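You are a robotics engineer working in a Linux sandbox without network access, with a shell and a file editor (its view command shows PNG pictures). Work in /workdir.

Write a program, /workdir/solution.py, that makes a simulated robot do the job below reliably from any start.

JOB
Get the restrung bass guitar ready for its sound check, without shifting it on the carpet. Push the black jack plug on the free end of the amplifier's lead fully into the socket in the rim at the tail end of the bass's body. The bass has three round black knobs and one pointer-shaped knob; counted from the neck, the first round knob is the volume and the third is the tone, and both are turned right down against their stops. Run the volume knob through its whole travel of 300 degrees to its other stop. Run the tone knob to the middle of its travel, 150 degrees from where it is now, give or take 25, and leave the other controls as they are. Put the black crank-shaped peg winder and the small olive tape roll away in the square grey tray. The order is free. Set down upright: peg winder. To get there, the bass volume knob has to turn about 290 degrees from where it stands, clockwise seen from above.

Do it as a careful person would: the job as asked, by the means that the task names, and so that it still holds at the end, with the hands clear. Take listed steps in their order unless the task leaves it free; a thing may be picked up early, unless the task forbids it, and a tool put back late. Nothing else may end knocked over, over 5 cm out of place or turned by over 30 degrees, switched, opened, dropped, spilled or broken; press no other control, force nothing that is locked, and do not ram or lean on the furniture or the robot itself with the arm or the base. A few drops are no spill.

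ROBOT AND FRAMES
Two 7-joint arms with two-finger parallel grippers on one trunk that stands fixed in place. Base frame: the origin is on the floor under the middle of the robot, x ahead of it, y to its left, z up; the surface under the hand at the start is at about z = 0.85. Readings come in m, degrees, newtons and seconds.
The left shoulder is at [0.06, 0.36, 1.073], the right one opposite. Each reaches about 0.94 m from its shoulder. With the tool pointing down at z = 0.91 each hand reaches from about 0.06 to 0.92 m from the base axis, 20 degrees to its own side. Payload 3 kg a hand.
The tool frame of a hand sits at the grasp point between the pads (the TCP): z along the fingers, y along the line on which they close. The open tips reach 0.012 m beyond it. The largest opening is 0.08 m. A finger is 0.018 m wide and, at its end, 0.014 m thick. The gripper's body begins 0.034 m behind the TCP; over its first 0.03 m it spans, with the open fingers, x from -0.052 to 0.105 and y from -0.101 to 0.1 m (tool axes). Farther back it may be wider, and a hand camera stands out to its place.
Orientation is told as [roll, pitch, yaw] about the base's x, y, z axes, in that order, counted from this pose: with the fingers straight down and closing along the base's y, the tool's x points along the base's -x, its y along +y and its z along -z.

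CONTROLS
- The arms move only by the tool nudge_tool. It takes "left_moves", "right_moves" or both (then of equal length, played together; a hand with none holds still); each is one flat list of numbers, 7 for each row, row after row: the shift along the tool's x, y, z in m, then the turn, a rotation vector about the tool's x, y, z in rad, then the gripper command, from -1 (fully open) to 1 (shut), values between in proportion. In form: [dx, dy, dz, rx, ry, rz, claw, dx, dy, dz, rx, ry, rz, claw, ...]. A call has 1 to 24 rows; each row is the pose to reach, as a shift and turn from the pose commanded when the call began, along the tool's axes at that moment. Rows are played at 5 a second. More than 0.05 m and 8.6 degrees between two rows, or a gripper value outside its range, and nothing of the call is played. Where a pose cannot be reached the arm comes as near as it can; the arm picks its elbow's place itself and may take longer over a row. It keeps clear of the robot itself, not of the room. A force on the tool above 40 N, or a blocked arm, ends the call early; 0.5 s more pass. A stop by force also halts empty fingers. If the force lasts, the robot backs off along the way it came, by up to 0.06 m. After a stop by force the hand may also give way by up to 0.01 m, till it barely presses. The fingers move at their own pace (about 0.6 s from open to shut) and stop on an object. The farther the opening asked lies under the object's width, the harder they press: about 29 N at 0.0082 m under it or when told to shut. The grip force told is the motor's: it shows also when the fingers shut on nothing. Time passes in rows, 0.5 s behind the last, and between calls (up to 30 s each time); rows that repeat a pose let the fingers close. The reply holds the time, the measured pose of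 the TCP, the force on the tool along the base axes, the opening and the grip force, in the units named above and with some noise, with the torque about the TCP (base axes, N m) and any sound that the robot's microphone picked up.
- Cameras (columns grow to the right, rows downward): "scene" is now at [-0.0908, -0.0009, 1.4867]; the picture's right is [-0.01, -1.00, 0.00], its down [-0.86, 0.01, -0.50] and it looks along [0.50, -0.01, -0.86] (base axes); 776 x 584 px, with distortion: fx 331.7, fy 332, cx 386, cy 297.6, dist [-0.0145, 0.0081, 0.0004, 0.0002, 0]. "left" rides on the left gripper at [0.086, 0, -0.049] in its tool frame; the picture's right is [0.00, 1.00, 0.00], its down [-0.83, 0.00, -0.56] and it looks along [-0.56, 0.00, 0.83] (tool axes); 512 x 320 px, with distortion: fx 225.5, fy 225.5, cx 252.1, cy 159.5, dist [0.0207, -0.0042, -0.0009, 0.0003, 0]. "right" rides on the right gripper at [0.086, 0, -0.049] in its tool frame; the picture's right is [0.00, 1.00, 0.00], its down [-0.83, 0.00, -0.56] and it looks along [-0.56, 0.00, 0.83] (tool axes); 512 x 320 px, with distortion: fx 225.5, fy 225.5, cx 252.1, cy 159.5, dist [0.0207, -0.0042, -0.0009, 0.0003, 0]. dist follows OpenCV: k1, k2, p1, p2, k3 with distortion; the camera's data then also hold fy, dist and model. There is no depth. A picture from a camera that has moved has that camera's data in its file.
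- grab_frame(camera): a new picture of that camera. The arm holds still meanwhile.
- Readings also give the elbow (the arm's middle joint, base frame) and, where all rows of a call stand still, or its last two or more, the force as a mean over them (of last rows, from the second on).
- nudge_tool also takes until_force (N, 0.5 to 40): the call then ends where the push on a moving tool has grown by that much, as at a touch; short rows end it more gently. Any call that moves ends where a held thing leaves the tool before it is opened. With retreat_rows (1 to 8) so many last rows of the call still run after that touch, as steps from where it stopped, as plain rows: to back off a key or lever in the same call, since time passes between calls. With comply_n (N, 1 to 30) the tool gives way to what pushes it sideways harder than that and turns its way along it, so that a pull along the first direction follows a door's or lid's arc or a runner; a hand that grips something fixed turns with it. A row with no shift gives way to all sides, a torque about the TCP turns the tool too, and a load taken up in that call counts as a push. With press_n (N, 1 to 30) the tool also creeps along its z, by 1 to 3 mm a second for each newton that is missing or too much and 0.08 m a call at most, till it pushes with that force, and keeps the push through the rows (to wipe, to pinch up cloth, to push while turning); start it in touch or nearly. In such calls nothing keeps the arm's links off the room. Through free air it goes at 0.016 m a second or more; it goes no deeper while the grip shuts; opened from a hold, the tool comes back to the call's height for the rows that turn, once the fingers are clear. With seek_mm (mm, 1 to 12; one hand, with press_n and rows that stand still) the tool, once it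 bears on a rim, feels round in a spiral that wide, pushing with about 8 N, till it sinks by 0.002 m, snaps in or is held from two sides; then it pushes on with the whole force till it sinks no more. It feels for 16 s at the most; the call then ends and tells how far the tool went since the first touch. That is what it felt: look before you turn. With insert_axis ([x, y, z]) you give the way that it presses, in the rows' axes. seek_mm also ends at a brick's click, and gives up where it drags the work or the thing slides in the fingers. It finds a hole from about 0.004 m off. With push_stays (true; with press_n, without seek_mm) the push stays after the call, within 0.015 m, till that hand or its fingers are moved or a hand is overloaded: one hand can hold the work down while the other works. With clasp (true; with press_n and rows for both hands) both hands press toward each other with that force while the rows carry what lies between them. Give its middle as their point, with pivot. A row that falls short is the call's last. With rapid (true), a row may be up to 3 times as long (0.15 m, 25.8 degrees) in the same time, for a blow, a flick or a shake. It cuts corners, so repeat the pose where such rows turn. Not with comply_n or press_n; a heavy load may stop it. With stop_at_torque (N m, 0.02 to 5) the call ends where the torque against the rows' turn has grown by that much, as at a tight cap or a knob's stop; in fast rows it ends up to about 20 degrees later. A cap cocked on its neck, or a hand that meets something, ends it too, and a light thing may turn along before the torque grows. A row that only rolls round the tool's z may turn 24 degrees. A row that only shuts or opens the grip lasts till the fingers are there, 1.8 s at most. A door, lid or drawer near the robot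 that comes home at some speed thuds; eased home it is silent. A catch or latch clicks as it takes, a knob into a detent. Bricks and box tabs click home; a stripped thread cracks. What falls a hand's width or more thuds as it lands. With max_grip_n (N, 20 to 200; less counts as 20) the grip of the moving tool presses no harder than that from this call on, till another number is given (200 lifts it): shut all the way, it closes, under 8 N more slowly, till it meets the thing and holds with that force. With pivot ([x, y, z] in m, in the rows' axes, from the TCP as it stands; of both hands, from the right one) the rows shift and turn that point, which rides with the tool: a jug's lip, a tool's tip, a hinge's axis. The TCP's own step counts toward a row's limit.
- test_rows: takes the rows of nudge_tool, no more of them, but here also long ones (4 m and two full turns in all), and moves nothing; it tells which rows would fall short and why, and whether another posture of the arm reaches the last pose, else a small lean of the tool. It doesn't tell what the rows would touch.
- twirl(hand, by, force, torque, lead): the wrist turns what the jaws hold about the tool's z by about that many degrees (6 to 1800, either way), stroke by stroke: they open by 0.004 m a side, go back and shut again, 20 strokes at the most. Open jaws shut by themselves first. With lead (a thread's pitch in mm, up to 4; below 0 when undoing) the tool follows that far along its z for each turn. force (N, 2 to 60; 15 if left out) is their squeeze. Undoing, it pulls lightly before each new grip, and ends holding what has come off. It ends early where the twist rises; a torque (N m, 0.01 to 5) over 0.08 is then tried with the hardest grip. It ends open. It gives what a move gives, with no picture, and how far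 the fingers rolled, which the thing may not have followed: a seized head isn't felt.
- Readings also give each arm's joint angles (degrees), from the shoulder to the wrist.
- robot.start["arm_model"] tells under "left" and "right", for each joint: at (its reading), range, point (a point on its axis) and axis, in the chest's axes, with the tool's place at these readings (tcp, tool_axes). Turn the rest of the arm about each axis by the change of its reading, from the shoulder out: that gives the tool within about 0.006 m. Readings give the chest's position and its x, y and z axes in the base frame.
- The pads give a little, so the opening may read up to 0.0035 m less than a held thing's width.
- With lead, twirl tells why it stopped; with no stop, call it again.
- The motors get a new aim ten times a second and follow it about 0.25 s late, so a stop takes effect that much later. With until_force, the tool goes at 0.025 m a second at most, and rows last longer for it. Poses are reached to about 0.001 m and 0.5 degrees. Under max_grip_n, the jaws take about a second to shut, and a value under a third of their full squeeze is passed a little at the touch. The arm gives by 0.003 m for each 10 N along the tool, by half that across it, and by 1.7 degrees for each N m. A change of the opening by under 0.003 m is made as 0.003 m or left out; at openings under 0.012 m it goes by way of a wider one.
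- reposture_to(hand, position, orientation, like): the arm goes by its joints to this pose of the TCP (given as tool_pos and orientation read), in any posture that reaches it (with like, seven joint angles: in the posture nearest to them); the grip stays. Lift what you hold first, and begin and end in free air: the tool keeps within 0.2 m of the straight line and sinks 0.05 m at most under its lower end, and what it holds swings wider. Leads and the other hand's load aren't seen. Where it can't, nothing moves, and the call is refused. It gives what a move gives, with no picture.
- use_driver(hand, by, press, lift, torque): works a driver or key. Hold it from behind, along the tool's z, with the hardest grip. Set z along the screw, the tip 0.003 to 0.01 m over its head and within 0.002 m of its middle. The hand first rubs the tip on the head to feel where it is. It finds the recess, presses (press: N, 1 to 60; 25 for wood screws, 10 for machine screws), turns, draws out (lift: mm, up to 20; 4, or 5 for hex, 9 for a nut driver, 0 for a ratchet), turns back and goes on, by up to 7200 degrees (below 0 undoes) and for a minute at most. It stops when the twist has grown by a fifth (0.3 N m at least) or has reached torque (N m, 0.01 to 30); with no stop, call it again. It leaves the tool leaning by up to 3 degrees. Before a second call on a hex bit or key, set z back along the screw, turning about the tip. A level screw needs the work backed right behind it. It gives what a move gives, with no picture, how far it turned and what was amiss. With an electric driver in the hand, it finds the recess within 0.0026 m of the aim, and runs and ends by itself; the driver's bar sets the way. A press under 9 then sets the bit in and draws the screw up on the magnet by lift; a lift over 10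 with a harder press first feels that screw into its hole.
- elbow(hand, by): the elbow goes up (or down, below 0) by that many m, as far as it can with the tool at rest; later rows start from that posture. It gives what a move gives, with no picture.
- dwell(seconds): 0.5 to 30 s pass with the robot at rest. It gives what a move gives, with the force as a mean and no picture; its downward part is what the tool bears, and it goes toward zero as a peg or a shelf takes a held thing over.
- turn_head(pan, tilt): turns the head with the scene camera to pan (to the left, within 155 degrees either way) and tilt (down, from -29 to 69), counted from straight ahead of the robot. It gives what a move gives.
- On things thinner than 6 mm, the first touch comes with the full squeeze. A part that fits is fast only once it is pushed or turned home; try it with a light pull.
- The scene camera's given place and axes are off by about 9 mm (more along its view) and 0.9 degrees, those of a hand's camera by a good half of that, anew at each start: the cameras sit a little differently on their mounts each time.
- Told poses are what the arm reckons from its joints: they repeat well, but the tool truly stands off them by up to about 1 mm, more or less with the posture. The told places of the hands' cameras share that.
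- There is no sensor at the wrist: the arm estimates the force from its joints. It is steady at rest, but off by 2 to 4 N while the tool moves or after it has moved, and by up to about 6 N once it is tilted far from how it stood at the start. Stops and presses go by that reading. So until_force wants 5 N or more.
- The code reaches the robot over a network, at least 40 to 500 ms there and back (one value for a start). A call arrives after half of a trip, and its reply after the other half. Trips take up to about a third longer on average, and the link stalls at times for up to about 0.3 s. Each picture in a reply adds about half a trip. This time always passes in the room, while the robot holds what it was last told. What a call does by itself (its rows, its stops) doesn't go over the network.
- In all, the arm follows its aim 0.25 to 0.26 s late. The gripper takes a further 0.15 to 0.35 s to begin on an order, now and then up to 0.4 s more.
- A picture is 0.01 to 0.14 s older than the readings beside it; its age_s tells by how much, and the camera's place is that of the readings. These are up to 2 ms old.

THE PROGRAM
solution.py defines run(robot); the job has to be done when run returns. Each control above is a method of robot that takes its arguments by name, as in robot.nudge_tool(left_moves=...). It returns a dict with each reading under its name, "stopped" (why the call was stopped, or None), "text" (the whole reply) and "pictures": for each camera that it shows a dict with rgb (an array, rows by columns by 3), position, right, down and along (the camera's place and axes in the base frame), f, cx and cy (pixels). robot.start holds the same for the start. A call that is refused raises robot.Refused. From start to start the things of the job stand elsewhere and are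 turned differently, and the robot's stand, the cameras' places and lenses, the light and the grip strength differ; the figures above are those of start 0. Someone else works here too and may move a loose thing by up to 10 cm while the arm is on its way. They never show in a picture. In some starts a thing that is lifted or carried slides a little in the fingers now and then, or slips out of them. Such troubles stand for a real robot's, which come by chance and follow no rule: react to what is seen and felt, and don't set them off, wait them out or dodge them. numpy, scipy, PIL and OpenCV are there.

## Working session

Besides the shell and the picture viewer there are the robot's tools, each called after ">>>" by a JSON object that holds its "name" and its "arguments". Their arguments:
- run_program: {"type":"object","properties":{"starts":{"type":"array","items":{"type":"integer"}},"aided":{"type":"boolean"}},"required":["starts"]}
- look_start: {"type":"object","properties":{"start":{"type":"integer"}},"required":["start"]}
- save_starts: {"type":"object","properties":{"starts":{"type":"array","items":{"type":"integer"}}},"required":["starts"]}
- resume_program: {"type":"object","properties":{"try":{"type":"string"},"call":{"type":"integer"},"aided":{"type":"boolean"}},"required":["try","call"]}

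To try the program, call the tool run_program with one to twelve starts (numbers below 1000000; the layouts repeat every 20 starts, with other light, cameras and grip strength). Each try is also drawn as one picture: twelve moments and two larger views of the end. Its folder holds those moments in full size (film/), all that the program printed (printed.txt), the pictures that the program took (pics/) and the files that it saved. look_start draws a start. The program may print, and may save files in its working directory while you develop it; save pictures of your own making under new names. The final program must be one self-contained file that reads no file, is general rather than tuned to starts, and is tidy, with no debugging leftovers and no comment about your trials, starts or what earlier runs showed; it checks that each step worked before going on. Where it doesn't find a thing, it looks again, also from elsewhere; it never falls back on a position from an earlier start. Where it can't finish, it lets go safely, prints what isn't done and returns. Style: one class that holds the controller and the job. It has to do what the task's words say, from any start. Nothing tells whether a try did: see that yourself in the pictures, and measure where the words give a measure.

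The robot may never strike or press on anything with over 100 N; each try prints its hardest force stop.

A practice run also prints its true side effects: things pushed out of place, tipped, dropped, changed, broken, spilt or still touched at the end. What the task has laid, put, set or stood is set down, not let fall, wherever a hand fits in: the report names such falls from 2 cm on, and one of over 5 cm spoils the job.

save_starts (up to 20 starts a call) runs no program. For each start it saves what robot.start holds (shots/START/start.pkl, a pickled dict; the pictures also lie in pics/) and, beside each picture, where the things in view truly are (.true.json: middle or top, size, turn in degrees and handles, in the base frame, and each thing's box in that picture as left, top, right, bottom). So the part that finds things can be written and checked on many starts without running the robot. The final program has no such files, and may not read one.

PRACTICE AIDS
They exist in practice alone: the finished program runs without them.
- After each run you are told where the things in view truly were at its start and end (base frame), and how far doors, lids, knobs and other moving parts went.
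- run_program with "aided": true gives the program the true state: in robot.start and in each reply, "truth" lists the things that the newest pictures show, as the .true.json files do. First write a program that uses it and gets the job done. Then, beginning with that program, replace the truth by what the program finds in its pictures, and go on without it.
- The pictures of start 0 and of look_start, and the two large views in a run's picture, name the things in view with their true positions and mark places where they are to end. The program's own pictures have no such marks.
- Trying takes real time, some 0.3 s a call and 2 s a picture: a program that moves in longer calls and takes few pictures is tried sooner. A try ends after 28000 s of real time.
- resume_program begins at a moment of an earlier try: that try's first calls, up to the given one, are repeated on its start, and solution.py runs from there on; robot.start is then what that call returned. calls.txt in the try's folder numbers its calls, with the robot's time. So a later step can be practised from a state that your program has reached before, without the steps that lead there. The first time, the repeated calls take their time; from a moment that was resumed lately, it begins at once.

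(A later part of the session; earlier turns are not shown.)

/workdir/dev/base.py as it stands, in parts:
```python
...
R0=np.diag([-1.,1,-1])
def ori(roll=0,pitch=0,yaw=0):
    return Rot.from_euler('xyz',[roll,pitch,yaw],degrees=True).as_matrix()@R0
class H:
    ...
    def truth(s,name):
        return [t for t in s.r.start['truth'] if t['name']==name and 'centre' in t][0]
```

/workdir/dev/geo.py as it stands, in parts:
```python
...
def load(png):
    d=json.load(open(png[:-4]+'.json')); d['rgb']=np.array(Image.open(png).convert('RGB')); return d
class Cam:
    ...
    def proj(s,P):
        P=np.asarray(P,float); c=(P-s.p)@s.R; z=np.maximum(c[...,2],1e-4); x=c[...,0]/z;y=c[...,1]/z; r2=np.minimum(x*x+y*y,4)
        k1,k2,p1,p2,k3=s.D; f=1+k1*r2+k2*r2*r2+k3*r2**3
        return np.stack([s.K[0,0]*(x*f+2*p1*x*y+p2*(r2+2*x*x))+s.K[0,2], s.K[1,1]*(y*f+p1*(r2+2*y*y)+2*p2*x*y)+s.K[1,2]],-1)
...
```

View /tmp/a.png

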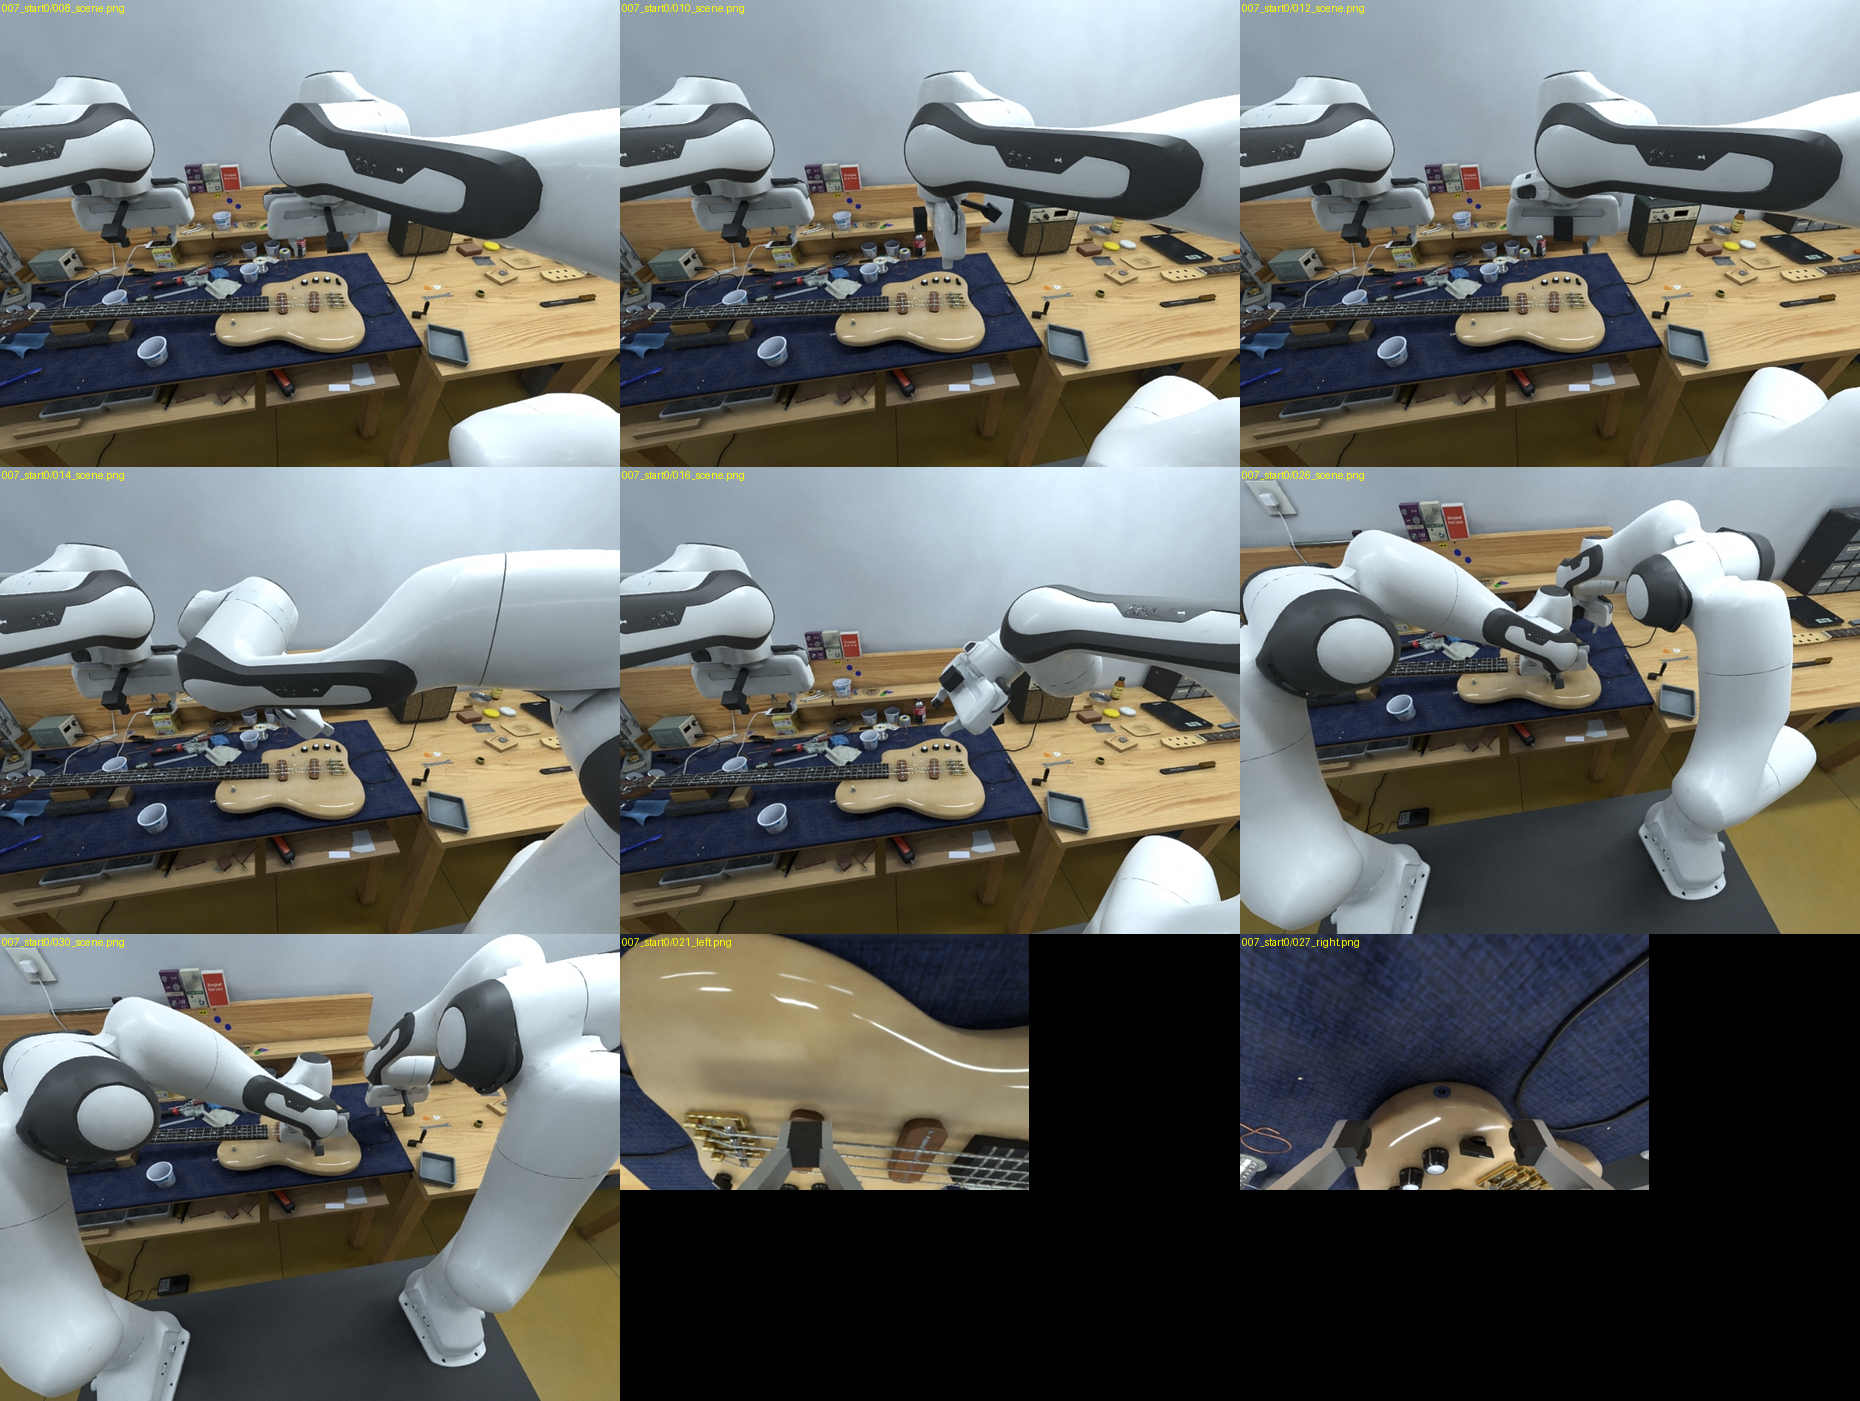

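>>> {"name": "run_program", "arguments": {"starts": [20,21,22,23,24,25,26,27,28,29], "aided": true}}

```text
start 20: the program ran to its end; ended at 41 s after 30 calls; force stops 0; side effects: none; picture: runs/008_start20/film.png
truly, at the start (base frame, m): black jack plug middle [0.583, -0.4, 0.856], turned -90.0 degrees; bass guitar middle [0.566, 0.244, 0.911], turned 38.0 degrees; bass volume knob middle [0.675, -0.101, 0.904], turned to 0.0 degrees (shut 0.0, open 300.0); bass tone knob middle [0.684, -0.187, 0.898], turned to 0.0 degrees (shut 0.0, open 300.0); peg winder middle [0.498, -0.457, 0.887], turned -111.0 degrees; grey tray top [0.38, -0.478, 0.854], turned -26.0 degrees; olive masking tape roll middle [0.561, -0.729, 0.859], turned 15.0 degrees; bass boost knob middle [0.684, -0.144, 0.901], turned to 20.0 degrees (shut 0.0, open 300.0); grey tray middle [0.38, -0.478, 0.862], turned -26.0 degrees; green guitar pick middle [0.93, 0.034, 1.006], turned -70.0 degrees; filter pointer knob middle [0.668, -0.225, 0.894], turned to 135.0 degrees (shut 0.0, open 150.0); purple guitar pick middle [0.943, 0.008, 1.007], turned -90.0 degrees; steel pin middle [0.936, 0.086, 1.01], turned -85.0 degrees; yoghurt cup middle [0.791, 0.099, 0.877], turned -15.0 degrees; black guitar pick middle [0.949, 0.026, 1.006], turned 110.0 degrees; toggle switch nut middle [0.95, 0.092, 1.011], turned -95.0 degrees
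truly, at the end (base frame, m): black jack plug middle [0.583, -0.4, 0.856], turned -90.0 degrees; bass guitar middle [0.566, 0.244, 0.911], turned 38.0 degrees; bass volume knob middle [0.675, -0.101, 0.904], turned to 0.0 degrees (shut 0.0, open 300.0); bass tone knob middle [0.684, -0.187, 0.898], turned to 0.0 degrees (shut 0.0, open 300.0); peg winder middle [0.498, -0.457, 0.887], turned -111.0 degrees; grey tray top [0.38, -0.478, 0.854], turned -26.0 degrees; olive masking tape roll middle [0.561, -0.729, 0.859], turned 15.0 degrees; grey tray middle [0.38, -0.478, 0.862], turned -26.0 degrees; pot nut spanner middle [0.58, -0.575, 0.851], turned -88.0 degrees; orange guitar pick middle [0.628, -0.565, 0.851], turned -121.0 degrees; instrument lead middle [0.654, -0.419, 0.886]; plastic template middle [0.408, -0.24, 0.731], turned -90.0 degrees; filter pointer knob middle [0.668, -0.225, 0.894], turned to 135.0 degrees (shut 0.0, open 150.0); white plastic strip middle [0.378, -0.164, 0.73], turned -90.0 degrees; yoghurt cup middle [0.47, 0.35, 0.877], turned -90.0 degrees; silver jack plug middle [0.808, -0.576, 1.053], turned -90.0 degrees
truly, parts that move: bass volume knob turns from 0 (shut) to 300 (open) degrees: 0 at the start, 0 to 0 on the way, 0 at the end; bass tone knob turns from 0 (shut) to 300 (open) degrees: 0 at the start, 0 to 0 on the way, 0 at the end; bass boost knob turns from 0 (shut) to 300 (open) degrees: 20 at the start, 20 to 20 on the way, 20 at the end; filter pointer knob turns from 0 (shut) to 150 (open) degrees: 135 at the start, 135 to 135 on the way, 135 at the end; amplifier volume knob turns from 0 (shut) to 300 (open) degrees: 0 at the start, 0 to 0 on the way, 0 at the end; contact cleaner spray button slides from 0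 (shut) to 3 (open) mm: -0 at the start, -0 to -0 on the way, -0 at the end; preamp switch turns from -22 (shut) to 22 (open) degrees: 22 at the start, 22 to 22 on the way, 22 at the end

start 21: the program ran to its end; ended at 41 s after 30 calls; force stops 0; side effects: none; picture: runs/008_start21/film.png
truly, at the start (base frame, m): black jack plug middle [0.583, -0.35, 0.856], turned -90.0 degrees; bass guitar middle [0.567, 0.294, 0.911], turned 38.0 degrees; bass volume knob middle [0.675, -0.052, 0.904], turned to 0.0 degrees (shut 0.0, open 300.0); bass tone knob middle [0.684, -0.137, 0.898], turned to 0.0 degrees (shut 0.0, open 300.0); peg winder middle [0.512, -0.539, 0.887], turned 160.0 degrees; grey tray top [0.361, -0.426, 0.854], turned -16.0 degrees; olive masking tape roll middle [0.609, -0.44, 0.859], turned 68.0 degrees; silver jack plug middle [0.808, -0.526, 1.053], turned -90.0 degrees; pickup selector switch middle [0.508, 0.182, 0.927], turned to 0.0 degrees (shut -22.0, open 22.0); instrument lead middle [0.654, -0.369, 0.886]; amplifier volume knob middle [0.82, -0.572, 1.053], turned to 0.0 degrees (shut 0.0, open 300.0); grey tray middle [0.361, -0.426, 0.862], turned -16.0 degrees; pot nut spanner middle [0.58, -0.525, 0.851], turned -88.0 degrees; bass boost knob middle [0.684, -0.095, 0.901], turned to 20.0 degrees (shut 0.0, open 300.0); orange guitar pick middle [0.628, -0.515, 0.851], turned -122.0 degrees; white guitar pick middle [0.628, -0.555, 0.851], turned -86.0 degrees
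truly, at the end (base frame, m): black jack plug middle [0.583, -0.35, 0.856], turned -90.0 degrees; bass guitar middle [0.567, 0.294, 0.911], turned 38.0 degrees; bass volume knob middle [0.675, -0.052, 0.904], turned to 0.0 degrees (shut 0.0, open 300.0); bass tone knob middle [0.684, -0.137, 0.898], turned to 0.0 degrees (shut 0.0, open 300.0); peg winder middle [0.512, -0.539, 0.887], turned 160.0 degrees; grey tray top [0.361, -0.426, 0.854], turned -16.0 degrees; olive masking tape roll middle [0.609, -0.44, 0.859], turned 68.0 degrees; grey tray middle [0.361, -0.426, 0.862], turned -16.0 degrees; pot nut spanner middle [0.58, -0.525, 0.851], turned -88.0 degrees; orange guitar pick middle [0.628, -0.515, 0.851], turned -122.0 degrees; instrument lead middle [0.654, -0.369, 0.886]; white guitar pick middle [0.628, -0.555, 0.851], turned -86.0 degrees; plastic template middle [0.408, -0.19, 0.731], turned -90.0 degrees; pickup selector switch middle [0.508, 0.182, 0.927], turned to 0.0 degrees (shut -22.0, open 22.0); filter pointer knob middle [0.668, -0.176, 0.894], turned to 135.0 degrees (shut 0.0, open 150.0); white plastic strip middle [0.378, -0.114, 0.73], turned -90.0 degrees
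truly, parts that move: bass volume knob turns from 0 (shut) to 300 (open) degrees: 0 at the start, 0 to 0 on the way, 0 at the end; bass tone knob turns from 0 (shut) to 300 (open) degrees: 0 at the start, 0 to 0 on the way, 0 at the end; pickup selector switch turns from -22 (shut) to 22 (open) degrees: 0 at the start, 0 to 0 on the way, 0 at the end; amplifier volume knob turns from 0 (shut) to 300 (open) degrees: 0 at the start, 0 to 0 on the way, 0 at the end; bass boost knob turns from 0 (shut) to 300 (open) degrees: 20 at the start, 20 to 20 on the way, 20 at the end; filter pointer knob turns from 0 (shut) to 150 (open) degrees: 135 at the start, 135 to 135 on the way, 135 at the end; preamp switch turns from -22 (shut) to 22 (open) degrees: 22 at the start, 22 to 22 on the way, 22 at the end

start 22: the program ran to its end; ended at 40 s after 30 calls; force stops 0; side effects: none; picture: runs/008_start22/film.png
truly, at the start (base frame, m): black jack plug middle [0.633, -0.4, 0.856], turned -90.0 degrees; bass guitar middle [0.617, 0.244, 0.911], turned 38.0 degrees; bass volume knob middle [0.725, -0.102, 0.904], turned to 0.0 degrees (shut 0.0, open 300.0); bass tone knob middle [0.734, -0.187, 0.898], turned to 0.0 degrees (shut 0.0, open 300.0); peg winder middle [0.516, -0.648, 0.887], turned -163.0 degrees; grey tray top [0.485, -0.537, 0.854], turned 37.0 degrees; olive masking tape roll middle [0.401, -0.727, 0.859], turned 46.0 degrees; grey tray middle [0.485, -0.537, 0.862], turned 37.0 degrees
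truly, at the end (base frame, m): black jack plug middle [0.633, -0.4, 0.856], turned -90.0 degrees; bass guitar middle [0.617, 0.244, 0.911], turned 38.0 degrees; bass volume knob middle [0.725, -0.102, 0.904], turned to 0.0 degrees (shut 0.0, open 300.0); bass tone knob middle [0.734, -0.187, 0.898], turned to 0.0 degrees (shut 0.0, open 300.0); peg winder middle [0.516, -0.648, 0.887], turned -163.0 degrees; grey tray top [0.485, -0.537, 0.854], turned 37.0 degrees; olive masking tape roll middle [0.401, -0.727, 0.859], turned 46.0 degrees; grey tray middle [0.485, -0.537, 0.862], turned 37.0 degrees; pot nut spanner middle [0.63, -0.575, 0.851], turned -88.0 degrees; orange guitar pick middle [0.678, -0.565, 0.851], turned -122.0 degrees; white guitar pick middle [0.678, -0.605, 0.851], turned -86.0 degrees; instrument lead middle [0.704, -0.419, 0.886]; silver jack plug middle [0.858, -0.576, 1.053], turned -90.0 degrees; amplifier volume knob middle [0.87, -0.622, 1.053], turned to 0.0 degrees (shut 0.0, open 300.0); filter pointer knob middle [0.718, -0.226, 0.894], turned to 135.0 degrees (shut 0.0, open 150.0); plastic template middle [0.458, -0.24, 0.731], turned -90.0 degrees
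truly, parts that move: bass volume knob turns from 0 (shut) to 300 (open) degrees: 0 at the start, 0 to 0 on the way, 0 at the end; bass tone knob turns from 0 (shut) to 300 (open) degrees: 0 at the start, 0 to 0 on the way, 0 at the end; amplifier volume knob turns from 0 (shut) to 300 (open) degrees: 0 at the start, 0 to 0 on the way, 0 at the end; filter pointer knob turns from 0 (shut) to 150 (open) degrees: 135 at the start, 135 to 135 on the way, 135 at the end; bass boost knob turns from 0 (shut) to 300 (open) degrees: 20 at the start, 20 to 20 on the way, 20 at the end; pickup selector switch turns from -22 (shut) to 22 (open) degrees: 0 at the start, 0 to 0 on the way, 0 at the end; preamp switch turns from -22 (shut) to 22 (open) degrees: 22 at the start, 22 to 22 on the way, 22 at the end

start 23: the program ran to its end; ended at 54 s after 30 calls; force stops 0; side effects: none; picture: runs/008_start23/film.png
truly, at the start (base frame, m): black jack plug middle [0.583, -0.35, 0.856], turned -90.0 degrees; bass guitar middle [0.566, 0.294, 0.911], turned 38.0 degrees; bass volume knob middle [0.675, -0.051, 0.904], turned to 0.0 degrees (shut 0.0, open 300.0); bass tone knob middle [0.684, -0.137, 0.898], turned to 0.0 degrees (shut 0.0, open 300.0); peg winder middle [0.458, -0.418, 0.887], turned 8.0 degrees; grey tray top [0.388, -0.522, 0.854], turned -80.0 degrees; olive masking tape roll middle [0.59, -0.652, 0.859], turned 79.0 degrees; grey tray middle [0.388, -0.522, 0.862], turned -80.0 degrees; silver jack plug middle [0.808, -0.526, 1.053], turned -90.0 degrees; pot nut spanner middle [0.58, -0.525, 0.851], turned -88.0 degrees; amplifier volume knob middle [0.82, -0.572, 1.053], turned to 0.0 degrees (shut 0.0, open 300.0);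 orange guitar pick middle [0.628, -0.515, 0.851], turned -121.0 degrees; white guitar pick middle [0.628, -0.555, 0.851], turned -85.0 degrees; instrument lead middle [0.654, -0.369, 0.886]; amplifier power switch middle [0.819, -0.695, 1.052], turned to -22.0 degrees (shut -22.0, open 22.0)
truly, at the end (base frame, m): black jack plug middle [0.583, -0.35, 0.856], turned -90.0 degrees; bass guitar middle [0.566, 0.294, 0.911], turned 38.0 degrees; bass volume knob middle [0.675, -0.051, 0.904], turned to 0.0 degrees (shut 0.0, open 300.0); bass tone knob middle [0.684, -0.137, 0.898], turned to 0.0 degrees (shut 0.0, open 300.0); peg winder middle [0.458, -0.418, 0.887], turned 8.0 degrees; grey tray top [0.388, -0.522, 0.854], turned -80.0 degrees; olive masking tape roll middle [0.59, -0.652, 0.859], turned 79.0 degrees; grey tray middle [0.388, -0.522, 0.862], turned -80.0 degrees; pot nut spanner middle [0.58, -0.525, 0.851], turned -88.0 degrees; orange guitar pick middle [0.628, -0.515, 0.851], turned -121.0 degrees; white guitar pick middle [0.628, -0.555, 0.851], turned -85.0 degrees; instrument lead middle [0.654, -0.369, 0.886]; pickup selector switch middle [0.508, 0.182, 0.927], turned to 0.0 degrees (shut -22.0, open 22.0); soldering jig middle [0.64, -0.83, 0.864], turned -75.0 degrees; silver jack plug middle [0.808, -0.526, 1.053], turned -90.0 degrees; plastic template middle [0.408, -0.19, 0.731], turned -90.0 degrees
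truly, parts that move: bass volume knob turns from 0 (shut) to 300 (open) degrees: 0 at the start, 0 to 0 on the way, 0 at the end; bass tone knob turns from 0 (shut) to 300 (open) degrees: 0 at the start, 0 to 0 on the way, 0 at the end; amplifier volume knob turns from 0 (shut) to 300 (open) degrees: 0 at the start, 0 to 0 on the way, 0 at the end; amplifier power switch turns from -22 (shut) to 22 (open) degrees: -22 at the start, -22 to -22 on the way, -22 at the end; pickup selector switch turns from -22 (shut) to 22 (open) degrees: 0 at the start, 0 to 0 on the way, 0 at the end; filter pointer knob turns from 0 (shut) to 150 (open) degrees: 135 at the start, 135 to 135 on the way, 135 at the end; bass boost knob turns from 0 (shut) to 300 (open) degrees: 20 at the start, 20 to 20 on the way, 20 at the end; contact cleaner spray button slides from 0 (shut) to 3 (open) mm: -0 at the start, -0 to -0 on the way, -0 at the end

start 24: the program ran to its end; ended at 42 s after 30 calls; force stops 0; side effects: none; picture: runs/008_start24/film.png
truly, at the start (base frame, m): black jack plug middle [0.633, -0.4, 0.856], turned -90.0 degrees; bass guitar middle [0.617, 0.244, 0.911], turned 38.0 degrees; bass volume knob middle [0.725, -0.102, 0.904], turned to 0.0 degrees (shut 0.0, open 300.0); bass tone knob middle [0.734, -0.187, 0.898], turned to 0.0 degrees (shut 0.0, open 300.0); peg winder middle [0.408, -0.469, 0.887], turned -141.0 degrees; grey tray top [0.466, -0.603, 0.854], turned 130.0 degrees; olive masking tape roll middle [0.451, -0.77, 0.859], turned -168.0 degrees; pickup selector switch middle [0.558, 0.132, 0.927], turned to 0.0 degrees (shut -22.0, open 22.0); bass boost knob middle [0.734, -0.145, 0.901], turned to 20.0 degrees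 (shut 0.0, open 300.0); filter pointer knob middle [0.718, -0.226, 0.894], turned to 135.0 degrees (shut 0.0, open 150.0)
truly, at the end (base frame, m): black jack plug middle [0.633, -0.4, 0.856], turned -90.0 degrees; bass guitar middle [0.617, 0.244, 0.911], turned 38.0 degrees; bass volume knob middle [0.725, -0.102, 0.904], turned to 0.0 degrees (shut 0.0, open 300.0); bass tone knob middle [0.734, -0.187, 0.898], turned to 0.0 degrees (shut 0.0, open 300.0); peg winder middle [0.408, -0.469, 0.887], turned -141.0 degrees; grey tray top [0.466, -0.603, 0.854], turned 130.0 degrees; olive masking tape roll middle [0.451, -0.77, 0.859], turned -168.0 degrees; grey tray middle [0.466, -0.603, 0.862], turned 130.0 degrees; pot nut spanner middle [0.63, -0.575, 0.851], turned -88.0 degrees; white guitar pick middle [0.678, -0.605, 0.851], turned -86.0 degrees; orange guitar pick middle [0.678, -0.565, 0.851], turned -122.0 degrees; instrument lead middle [0.704, -0.419, 0.886]; soldering jig middle [0.69, -0.88, 0.864], turned -75.0 degrees; silver jack plug middle [0.858, -0.576, 1.053], turned -90.0 degrees; amplifier volume knob middle [0.87, -0.622, 1.053], turned to 0.0 degrees (shut 0.0, open 300.0); pickup selector switch middle [0.558, 0.132, 0.927], turned to 0.0 degrees (shut -22.0, open 22.0)
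truly, parts that move: bass volume knob turns from 0 (shut) to 300 (open) degrees: 0 at the start, 0 to 0 on the way, 0 at the end; bass tone knob turns from 0 (shut) to 300 (open) degrees: 0 at the start, 0 to 0 on the way, 0 at the end; pickup selector switch turns from -22 (shut) to 22 (open) degrees: 0 at the start, 0 to 0 on the way, 0 at the end; bass boost knob turns from 0 (shut) to 300 (open) degrees: 20 at the start, 20 to 20 on the way, 20 at the end; filter pointer knob turns from 0 (shut) to 150 (open) degrees: 135 at the start, 135 to 135 on the way, 135 at the end; amplifier volume knob turns from 0 (shut) to 300 (open) degrees: 0 at the start, 0 to 0 on the way, 0 at the end; contact cleaner spray button slides from 0 (shut) to 3 (open) mm: -0 at the start, -0 to -0 on the way, -0 at the end; preamp switch turns from -22 (shut) to 22 (open) degrees: 22 at the start, 22 to 22 on the way, 22 at the end

start 25: the program ran to its end; ended at 39 s after 30 calls; force stops 0; side effects: none; picture: runs/008_start25/film.png
truly, at the start (base frame, m): black jack plug middle [0.633, -0.35, 0.856], turned -90.0 degrees; bass guitar middle [0.616, 0.294, 0.911], turned 38.0 degrees; bass volume knob middle [0.725, -0.051, 0.904], turned to 0.0 degrees (shut 0.0, open 300.0); bass tone knob middle [0.734, -0.137, 0.898], turned to 0.0 degrees (shut 0.0, open 300.0); peg winder middle [0.42, -0.411, 0.887], turned -122.0 degrees; grey tray top [0.583, -0.695, 0.854], turned -89.0 degrees; olive masking tape roll middle [0.483, -0.668, 0.859], turned 93.0 degrees; pickup selector switch middle [0.558, 0.182, 0.927], turned to 0.0 degrees (shut -22.0, open 22.0); pot nut spanner middle [0.63, -0.525, 0.851], turned -88.0 degrees
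truly, at the end (base frame, m): black jack plug middle [0.633, -0.35, 0.856], turned -90.0 degrees; bass guitar middle [0.616, 0.294, 0.911], turned 38.0 degrees; bass volume knob middle [0.725, -0.051, 0.904], turned to 0.0 degrees (shut 0.0, open 300.0); bass tone knob middle [0.734, -0.137, 0.898], turned to 0.0 degrees (shut 0.0, open 300.0); peg winder middle [0.42, -0.411, 0.887], turned -122.0 degrees; grey tray top [0.583, -0.695, 0.854], turned -89.0 degrees; olive masking tape roll middle [0.483, -0.668, 0.859], turned 93.0 degrees; grey tray middle [0.583, -0.695, 0.862], turned -89.0 degrees; soldering jig middle [0.69, -0.83, 0.864], turned -75.0 degrees; white guitar pick middle [0.678, -0.555, 0.851], turned -85.0 degrees; pot nut spanner middle [0.63, -0.525, 0.851], turned -88.0 degrees; orange guitar pick middle [0.678, -0.515, 0.851], turned -121.0 degrees; steel bridge plate middle [0.795, -0.84, 0.857], turned -98.0 degrees; amplifier volume knob middle [0.87, -0.572, 1.053], turned to 0.0 degrees (shut 0.0, open 300.0); brass wire brush middle [0.53, -0.955, 0.861], turned -90.0 degrees; silver jack plug middle [0.858, -0.526, 1.053], turned -90.0 degrees
truly, parts that move: bass volume knob turns from 0 (shut) to 300 (open) degrees: 0 at the start, 0 to 0 on the way, 0 at the end; bass tone knob turns from 0 (shut) to 300 (open) degrees: 0 at the start, 0 to 0 on the way, 0 at the end; pickup selector switch turns from -22 (shut) to 22 (open) degrees: 0 at the start, 0 to 0 on the way, 0 at the end; amplifier volume knob turns from 0 (shut) to 300 (open) degrees: 0 at the start, 0 to 0 on the way, 0 at the end; filter pointer knob turns from 0 (shut) to 150 (open) degrees: 135 at the start, 135 to 135 on the way, 135 at the end; bass boost knob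 turns from 0 (shut) to 300 (open) degrees: 20 at the start, 20 to 20 on the way, 20 at the end; preamp switch turns from -22 (shut) to 22 (open) degrees: 22 at the start, 22 to 22 on the way, 22 at the end

start 26: the program ran to its end; ended at 48 s after 30 calls; force stops 0; side effects: none; picture: runs/008_start26/film.png
truly, at the start (base frame, m): black jack plug middle [0.633, -0.4, 0.856], turned -90.0 degrees; bass guitar middle [0.616, 0.244, 0.911], turned 38.0 degrees; bass volume knob middle [0.725, -0.101, 0.904], turned to 0.0 degrees (shut 0.0, open 300.0); bass tone knob middle [0.734, -0.187, 0.898], turned to 0.0 degrees (shut 0.0, open 300.0); peg winder middle [0.5, -0.444, 0.887], turned 60.0 degrees; grey tray top [0.404, -0.719, 0.854], turned -150.0 degrees; olive masking tape roll middle [0.66, -0.655, 0.859], turned 83.0 degrees; pickup selector switch middle [0.558, 0.132, 0.927], turned to 0.0 degrees (shut -22.0, open 22.0)
truly, at the end (base frame, m): black jack plug middle [0.633, -0.4, 0.856], turned -90.0 degrees; bass guitar middle [0.616, 0.244, 0.911], turned 38.0 degrees; bass volume knob middle [0.725, -0.101, 0.904], turned to 0.0 degrees (shut 0.0, open 300.0); bass tone knob middle [0.734, -0.187, 0.898], turned to 0.0 degrees (shut 0.0, open 300.0); peg winder middle [0.5, -0.444, 0.887], turned 60.0 degrees; grey tray top [0.404, -0.719, 0.854], turned -150.0 degrees; olive masking tape roll middle [0.66, -0.655, 0.859], turned 83.0 degrees; grey tray middle [0.404, -0.719, 0.862], turned -150.0 degrees; pot nut spanner middle [0.63, -0.575, 0.851], turned -88.0 degrees; white guitar pick middle [0.678, -0.605, 0.851], turned -85.0 degrees; orange guitar pick middle [0.678, -0.565, 0.851], turned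 -121.0 degrees; soldering jig middle [0.69, -0.88, 0.864], turned -75.0 degrees; brass wire brush middle [0.53, -1.005, 0.861], turned -90.0 degrees; pickup selector switch middle [0.558, 0.132, 0.927], turned to 0.0 degrees (shut -22.0, open 22.0); instrument lead middle [0.704, -0.419, 0.886]; yoghurt cup middle [0.52, 0.35, 0.877], turned -90.0 degrees
truly, parts that move: bass volume knob turns from 0 (shut) to 300 (open) degrees: 0 at the start, 0 to 0 on the way, 0 at the end; bass tone knob turns from 0 (shut) to 300 (open) degrees: 0 at the start, 0 to 0 on the way, 0 at the end; pickup selector switch turns from -22 (shut) to 22 (open) degrees: 0 at the start, 0 to 0 on the way, 0 at the end; amplifier volume knob turns from 0 (shut) to 300 (open) degrees: 0 at the start, 0 to 0 on the way, 0 at the end; filter pointer knob turns from 0 (shut) to 150 (open) degrees: 135 at the start, 135 to 135 on the way, 135 at the end; bass boost knob turns from 0 (shut) to 300 (open) degrees: 20 at the start, 20 to 20 on the way, 20 at the end; contact cleaner spray button slides from 0 (shut) to 3 (open) mm: -0 at the start, -0 to -0 on the way, -0 at the end; preamp switch turns from -22 (shut) to 22 (open) degrees: 22 at the start, 22 to 22 on the way, 22 at the end

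start 27: the program ran to its end; ended at 47 s after 30 calls; force stops 0; side effects: none; picture: runs/008_start27/film.png
truly, at the start (base frame, m): black jack plug middle [0.633, -0.4, 0.856], turned -90.0 degrees; bass guitar middle [0.616, 0.244, 0.911], turned 38.0 degrees; bass volume knob middle [0.725, -0.101, 0.904], turned to 0.0 degrees (shut 0.0, open 300.0); bass tone knob middle [0.734, -0.187, 0.898], turned to 0.0 degrees (shut 0.0, open 300.0); peg winder middle [0.527, -0.46, 0.887], turned -123.0 degrees; grey tray top [0.5, -0.775, 0.854], turned -170.0 degrees; olive masking tape roll middle [0.786, -0.748, 0.859], turned 141.0 degrees; pickup selector switch middle [0.558, 0.132, 0.927], turned to 0.0 degrees (shut -22.0, open 22.0)
truly, at the end (base frame, m): black jack plug middle [0.633, -0.4, 0.856], turned -90.0 degrees; bass guitar middle [0.616, 0.244, 0.911], turned 38.0 degrees; bass volume knob middle [0.725, -0.101, 0.904], turned to 0.0 degrees (shut 0.0, open 300.0); bass tone knob middle [0.734, -0.187, 0.898], turned to 0.0 degrees (shut 0.0, open 300.0); peg winder middle [0.527, -0.46, 0.887], turned -123.0 degrees; grey tray top [0.5, -0.775, 0.854], turned -170.0 degrees; olive masking tape roll middle [0.786, -0.748, 0.859], turned 141.0 degrees; grey tray middle [0.5, -0.775, 0.862], turned -170.0 degrees; soldering jig middle [0.69, -0.88, 0.864], turned -75.0 degrees; pot nut spanner middle [0.63, -0.575, 0.851], turned -88.0 degrees; white guitar pick middle [0.678, -0.605, 0.851], turned -85.0 degrees; brass wire brush middle [0.53, -1.005, 0.861], turned -90.0 degrees; orange guitar pick middle [0.678, -0.565, 0.851], turned -121.0 degrees; steel bridge plate middle [0.795, -0.89, 0.857], turned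 -98.0 degrees; large sanding block middle [0.875, -0.875, 0.864], turned -84.0 degrees; amplifier volume knob middle [0.87, -0.622, 1.053], turned to 0.0 degrees (shut 0.0, open 300.0)
truly, parts that move: bass volume knob turns from 0 (shut) to 300 (open) degrees: 0 at the start, 0 to 0 on the way, 0 at the end; bass tone knob turns from 0 (shut) to 300 (open) degrees: 0 at the start, 0 to 0 on the way, 0 at the end; pickup selector switch turns from -22 (shut) to 22 (open) degrees: 0 at the start, 0 to 0 on the way, 0 at the end; amplifier volume knob turns from 0 (shut) to 300 (open) degrees: 0 at the start, 0 to 0 on the way, 0 at the end; filter pointer knob turns from 0 (shut) to 150 (open) degrees: 135 at the start, 135 to 135 on the way, 135 at the end; bass boost knob turns from 0 (shut) to 300 (open) degrees: 20 at the start, 20 to 20 on the way, 20 at the end; preamp switch turns from -22 (shut) to 22 (open) degrees: 22 at the start, 22 to 22 on the way, 22 at the end
   >> right hand out of reach, approached as far as the arm can: row 9 (row 9: the arm is stretched; short by 0.005 m and 0.0 degrees)

start 28: the program ran to its end; ended at 35 s after 30 calls; force stops 0; side effects: none; picture: runs/008_start28/film.png
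truly, at the start (base frame, m): black jack plug middle [0.583, -0.4, 0.856], turned -90.0 degrees; bass guitar middle [0.566, 0.244, 0.911], turned 38.0 degrees; bass volume knob middle [0.675, -0.101, 0.904], turned to 0.0 degrees (shut 0.0, open 300.0); bass tone knob middle [0.684, -0.187, 0.898], turned to 0.0 degrees (shut 0.0, open 300.0); peg winder middle [0.662, -0.442, 0.887], turned 68.0 degrees; grey tray top [0.455, -0.724, 0.854], turned -27.0 degrees; olive masking tape roll middle [0.54, -0.62, 0.859], turned 107.0 degrees; pickup selector switch middle [0.508, 0.132, 0.927], turned to 0.0 degrees (shut -22.0, open 22.0); bass boost knob middle [0.684, -0.144, 0.901], turned to 20.0 degrees (shut 0.0, open 300.0); filter pointer knob middle [0.668, -0.225, 0.894], turned to 135.0 degrees (shut 0.0, open 150.0)
truly, at the end (base frame, m): black jack plug middle [0.583, -0.4, 0.856], turned -90.0 degrees; bass guitar middle [0.566, 0.244, 0.911], turned 38.0 degrees; bass volume knob middle [0.675, -0.101, 0.904], turned to 0.0 degrees (shut 0.0, open 300.0); bass tone knob middle [0.684, -0.187, 0.898], turned to 0.0 degrees (shut 0.0, open 300.0); peg winder middle [0.662, -0.442, 0.887], turned 68.0 degrees; grey tray top [0.455, -0.724, 0.854], turned -27.0 degrees; olive masking tape roll middle [0.54, -0.62, 0.859], turned 107.0 degrees; grey tray middle [0.455, -0.724, 0.862], turned -27.0 degrees; pot nut spanner middle [0.58, -0.575, 0.851], turned -88.0 degrees; white guitar pick middle [0.628, -0.605, 0.851], turned -85.0 degrees; soldering jig middle [0.64, -0.88, 0.864], turned -75.0 degrees; orange guitar pick middle [0.628, -0.565, 0.851], turned -121.0 degrees; brass wire brush middle [0.48, -1.005, 0.861], turned -90.0 degrees;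 steel bridge plate middle [0.745, -0.89, 0.857], turned -98.0 degrees; amplifier power switch middle [0.819, -0.745, 1.052], turned to -22.0 degrees (shut -22.0, open 22.0); instrument lead middle [0.655, -0.423, 0.886]
truly, parts that move: bass volume knob turns from 0 (shut) to 300 (open) degrees: 0 at the start, 0 to 0 on the way, 0 at the end; bass tone knob turns from 0 (shut) to 300 (open) degrees: 0 at the start, 0 to 0 on the way, 0 at the end; pickup selector switch turns from -22 (shut) to 22 (open) degrees: 0 at the start, 0 to 0 on the way, 0 at the end; bass boost knob turns from 0 (shut) to 300 (open) degrees: 20 at the start, 20 to 20 on the way, 20 at the end; filter pointer knob turns from 0 (shut) to 150 (open) degrees: 135 at the start, 135 to 135 on the way, 135 at the end; amplifier volume knob turns from 0 (shut) to 300 (open) degrees: 0 at the start, 0 to 0 on the way, 0 at the end; amplifier power switch turns from -22 (shut) to 22 (open) degrees: -22 at the start, -22 to -22 on the way, -22 at the end; contact cleaner spray button slides from 0 (shut) to 3 (open) mm: -0 at the start, -0 to -0 on the way, -0 at the end

start 29: the program ran to its end; ended at 50 s after 30 calls; force stops 0; side effects: none; picture: runs/008_start29/film.png
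truly, at the start (base frame, m): black jack plug middle [0.633, -0.4, 0.856], turned -90.0 degrees; bass guitar middle [0.616, 0.244, 0.911], turned 38.0 degrees; bass volume knob middle [0.725, -0.101, 0.904], turned to 0.0 degrees (shut 0.0, open 300.0); bass tone knob middle [0.734, -0.187, 0.898], turned to 0.0 degrees (shut 0.0, open 300.0); peg winder middle [0.697, -0.486, 0.887], turned 5.0 degrees; grey tray top [0.403, -0.74, 0.854], turned 148.0 degrees; olive masking tape roll middle [0.477, -0.469, 0.859], turned 154.0 degrees
truly, at the end (base frame, m): black jack plug middle [0.633, -0.4, 0.856], turned -90.0 degrees; bass guitar middle [0.616, 0.244, 0.911], turned 38.0 degrees; bass volume knob middle [0.725, -0.101, 0.904], turned to 0.0 degrees (shut 0.0, open 300.0); bass tone knob middle [0.734, -0.187, 0.898], turned to 0.0 degrees (shut 0.0, open 300.0); peg winder middle [0.697, -0.486, 0.887], turned 5.0 degrees; grey tray top [0.403, -0.74, 0.854], turned 148.0 degrees; olive masking tape roll middle [0.477, -0.469, 0.859], turned 154.0 degrees; grey tray middle [0.403, -0.74, 0.862], turned 148.0 degrees; pot nut spanner middle [0.63, -0.575, 0.851], turned -88.0 degrees; white guitar pick middle [0.678, -0.605, 0.851], turned -85.0 degrees; brass wire brush middle [0.53, -1.005, 0.861], turned -90.0 degrees; soldering jig middle [0.69, -0.88, 0.864], turned -75.0 degrees; orange guitar pick middle [0.678, -0.565, 0.851], turned -121.0 degrees; yoghurt cup middle [0.52, 0.35, 0.877], turned -90.0 degrees; steel bridge plate middle [0.795, -0.89, 0.857], turned -98.0 degrees; instrument lead middle [0.704, -0.419, 0.886]
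truly, parts that move: bass volume knob turns from 0 (shut) to 300 (open) degrees: 0 at the start, 0 to 0 on the way, 0 at the end; bass tone knob turns from 0 (shut) to 300 (open) degrees: 0 at the start, 0 to 0 on the way, 0 at the end; amplifier volume knob turns from 0 (shut) to 300 (open) degrees: 0 at the start, 0 to 0 on the way, 0 at the end; filter pointer knob turns from 0 (shut) to 150 (open) degrees: 135 at the start, 135 to 135 on the way, 135 at the end; bass boost knob turns from 0 (shut) to 300 (open) degrees: 20 at the start, 20 to 20 on the way, 20 at the end; pickup selector switch turns from -22 (shut) to 22 (open) degrees: 0 at the start, 0 to 0 on the way, 0 at the end; contact cleaner spray button slides from 0 (shut) to 3 (open) mm: -0 at the start, -0 to -0 on the way, -0 at the end; preamp switch turns from -22 (shut) to 22 (open) degrees: 22 at the start, 22 to 22 on the way, 22 at the end
```

```bash
cd /workdir
python3 -c "
import sys; sys.path.insert(0,'dev')
from geo import *
from base import ori
out=[]
for k,o in ((0,(0,0,0)),(1,(0,0,90)),(2,(0,0,170)),(4,(0,-45,90))):
    d=pickle.load(open(f'runs/007_start0/s{k}.pkl','rb')); c=Cam(d['pic']); p=np.array([0.36,-0.1,1.25]); R=ori(*o)
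    u,v=c.proj(p-R[:,2]*0.06).astype(int); K=4
    im=cv2.resize(np.ascontiguousarray(c.rgb[v-60:v+60,u-90:u+90]),None,fx=K,fy=K,interpolation=cv2.INTER_CUBIC)
    for b,col in [((-.03,.03,-.102,.102,-.10,-.034),(255,0,0)),((-.053,-.02,-.018,.018,-.10,-.034),(0,255,0)),((0.065,.106,-.018,.018,-.08,-.034),(0,0,255)),((-.009,.009,.04,.054,-.01,.012),(255,255,0)),((-.009,.009,-.054,-.04,-.01,.012),(255,255,0))]:
        P=np.array([[b[i],b[2+j],b[4+l]] for i in (0,1) for j in (0,1) for l in (0,1)]); q=((c.proj(p+P@R.T)-[u-90,v-60]+.5)*K).astype(int)
        for i in range(8):
            for j in (1,2,4):
                if not i&j: cv2.line(im,tuple(map(int,q[i])),tuple(map(int,q[i|j])),col,1)
    out.append(im)
Image.fromarray(np.vstack([np.hstack(out[:2]),np.hstack(out[2:])])).save('/tmp/a.png')
"
```

```text
(no output)
```

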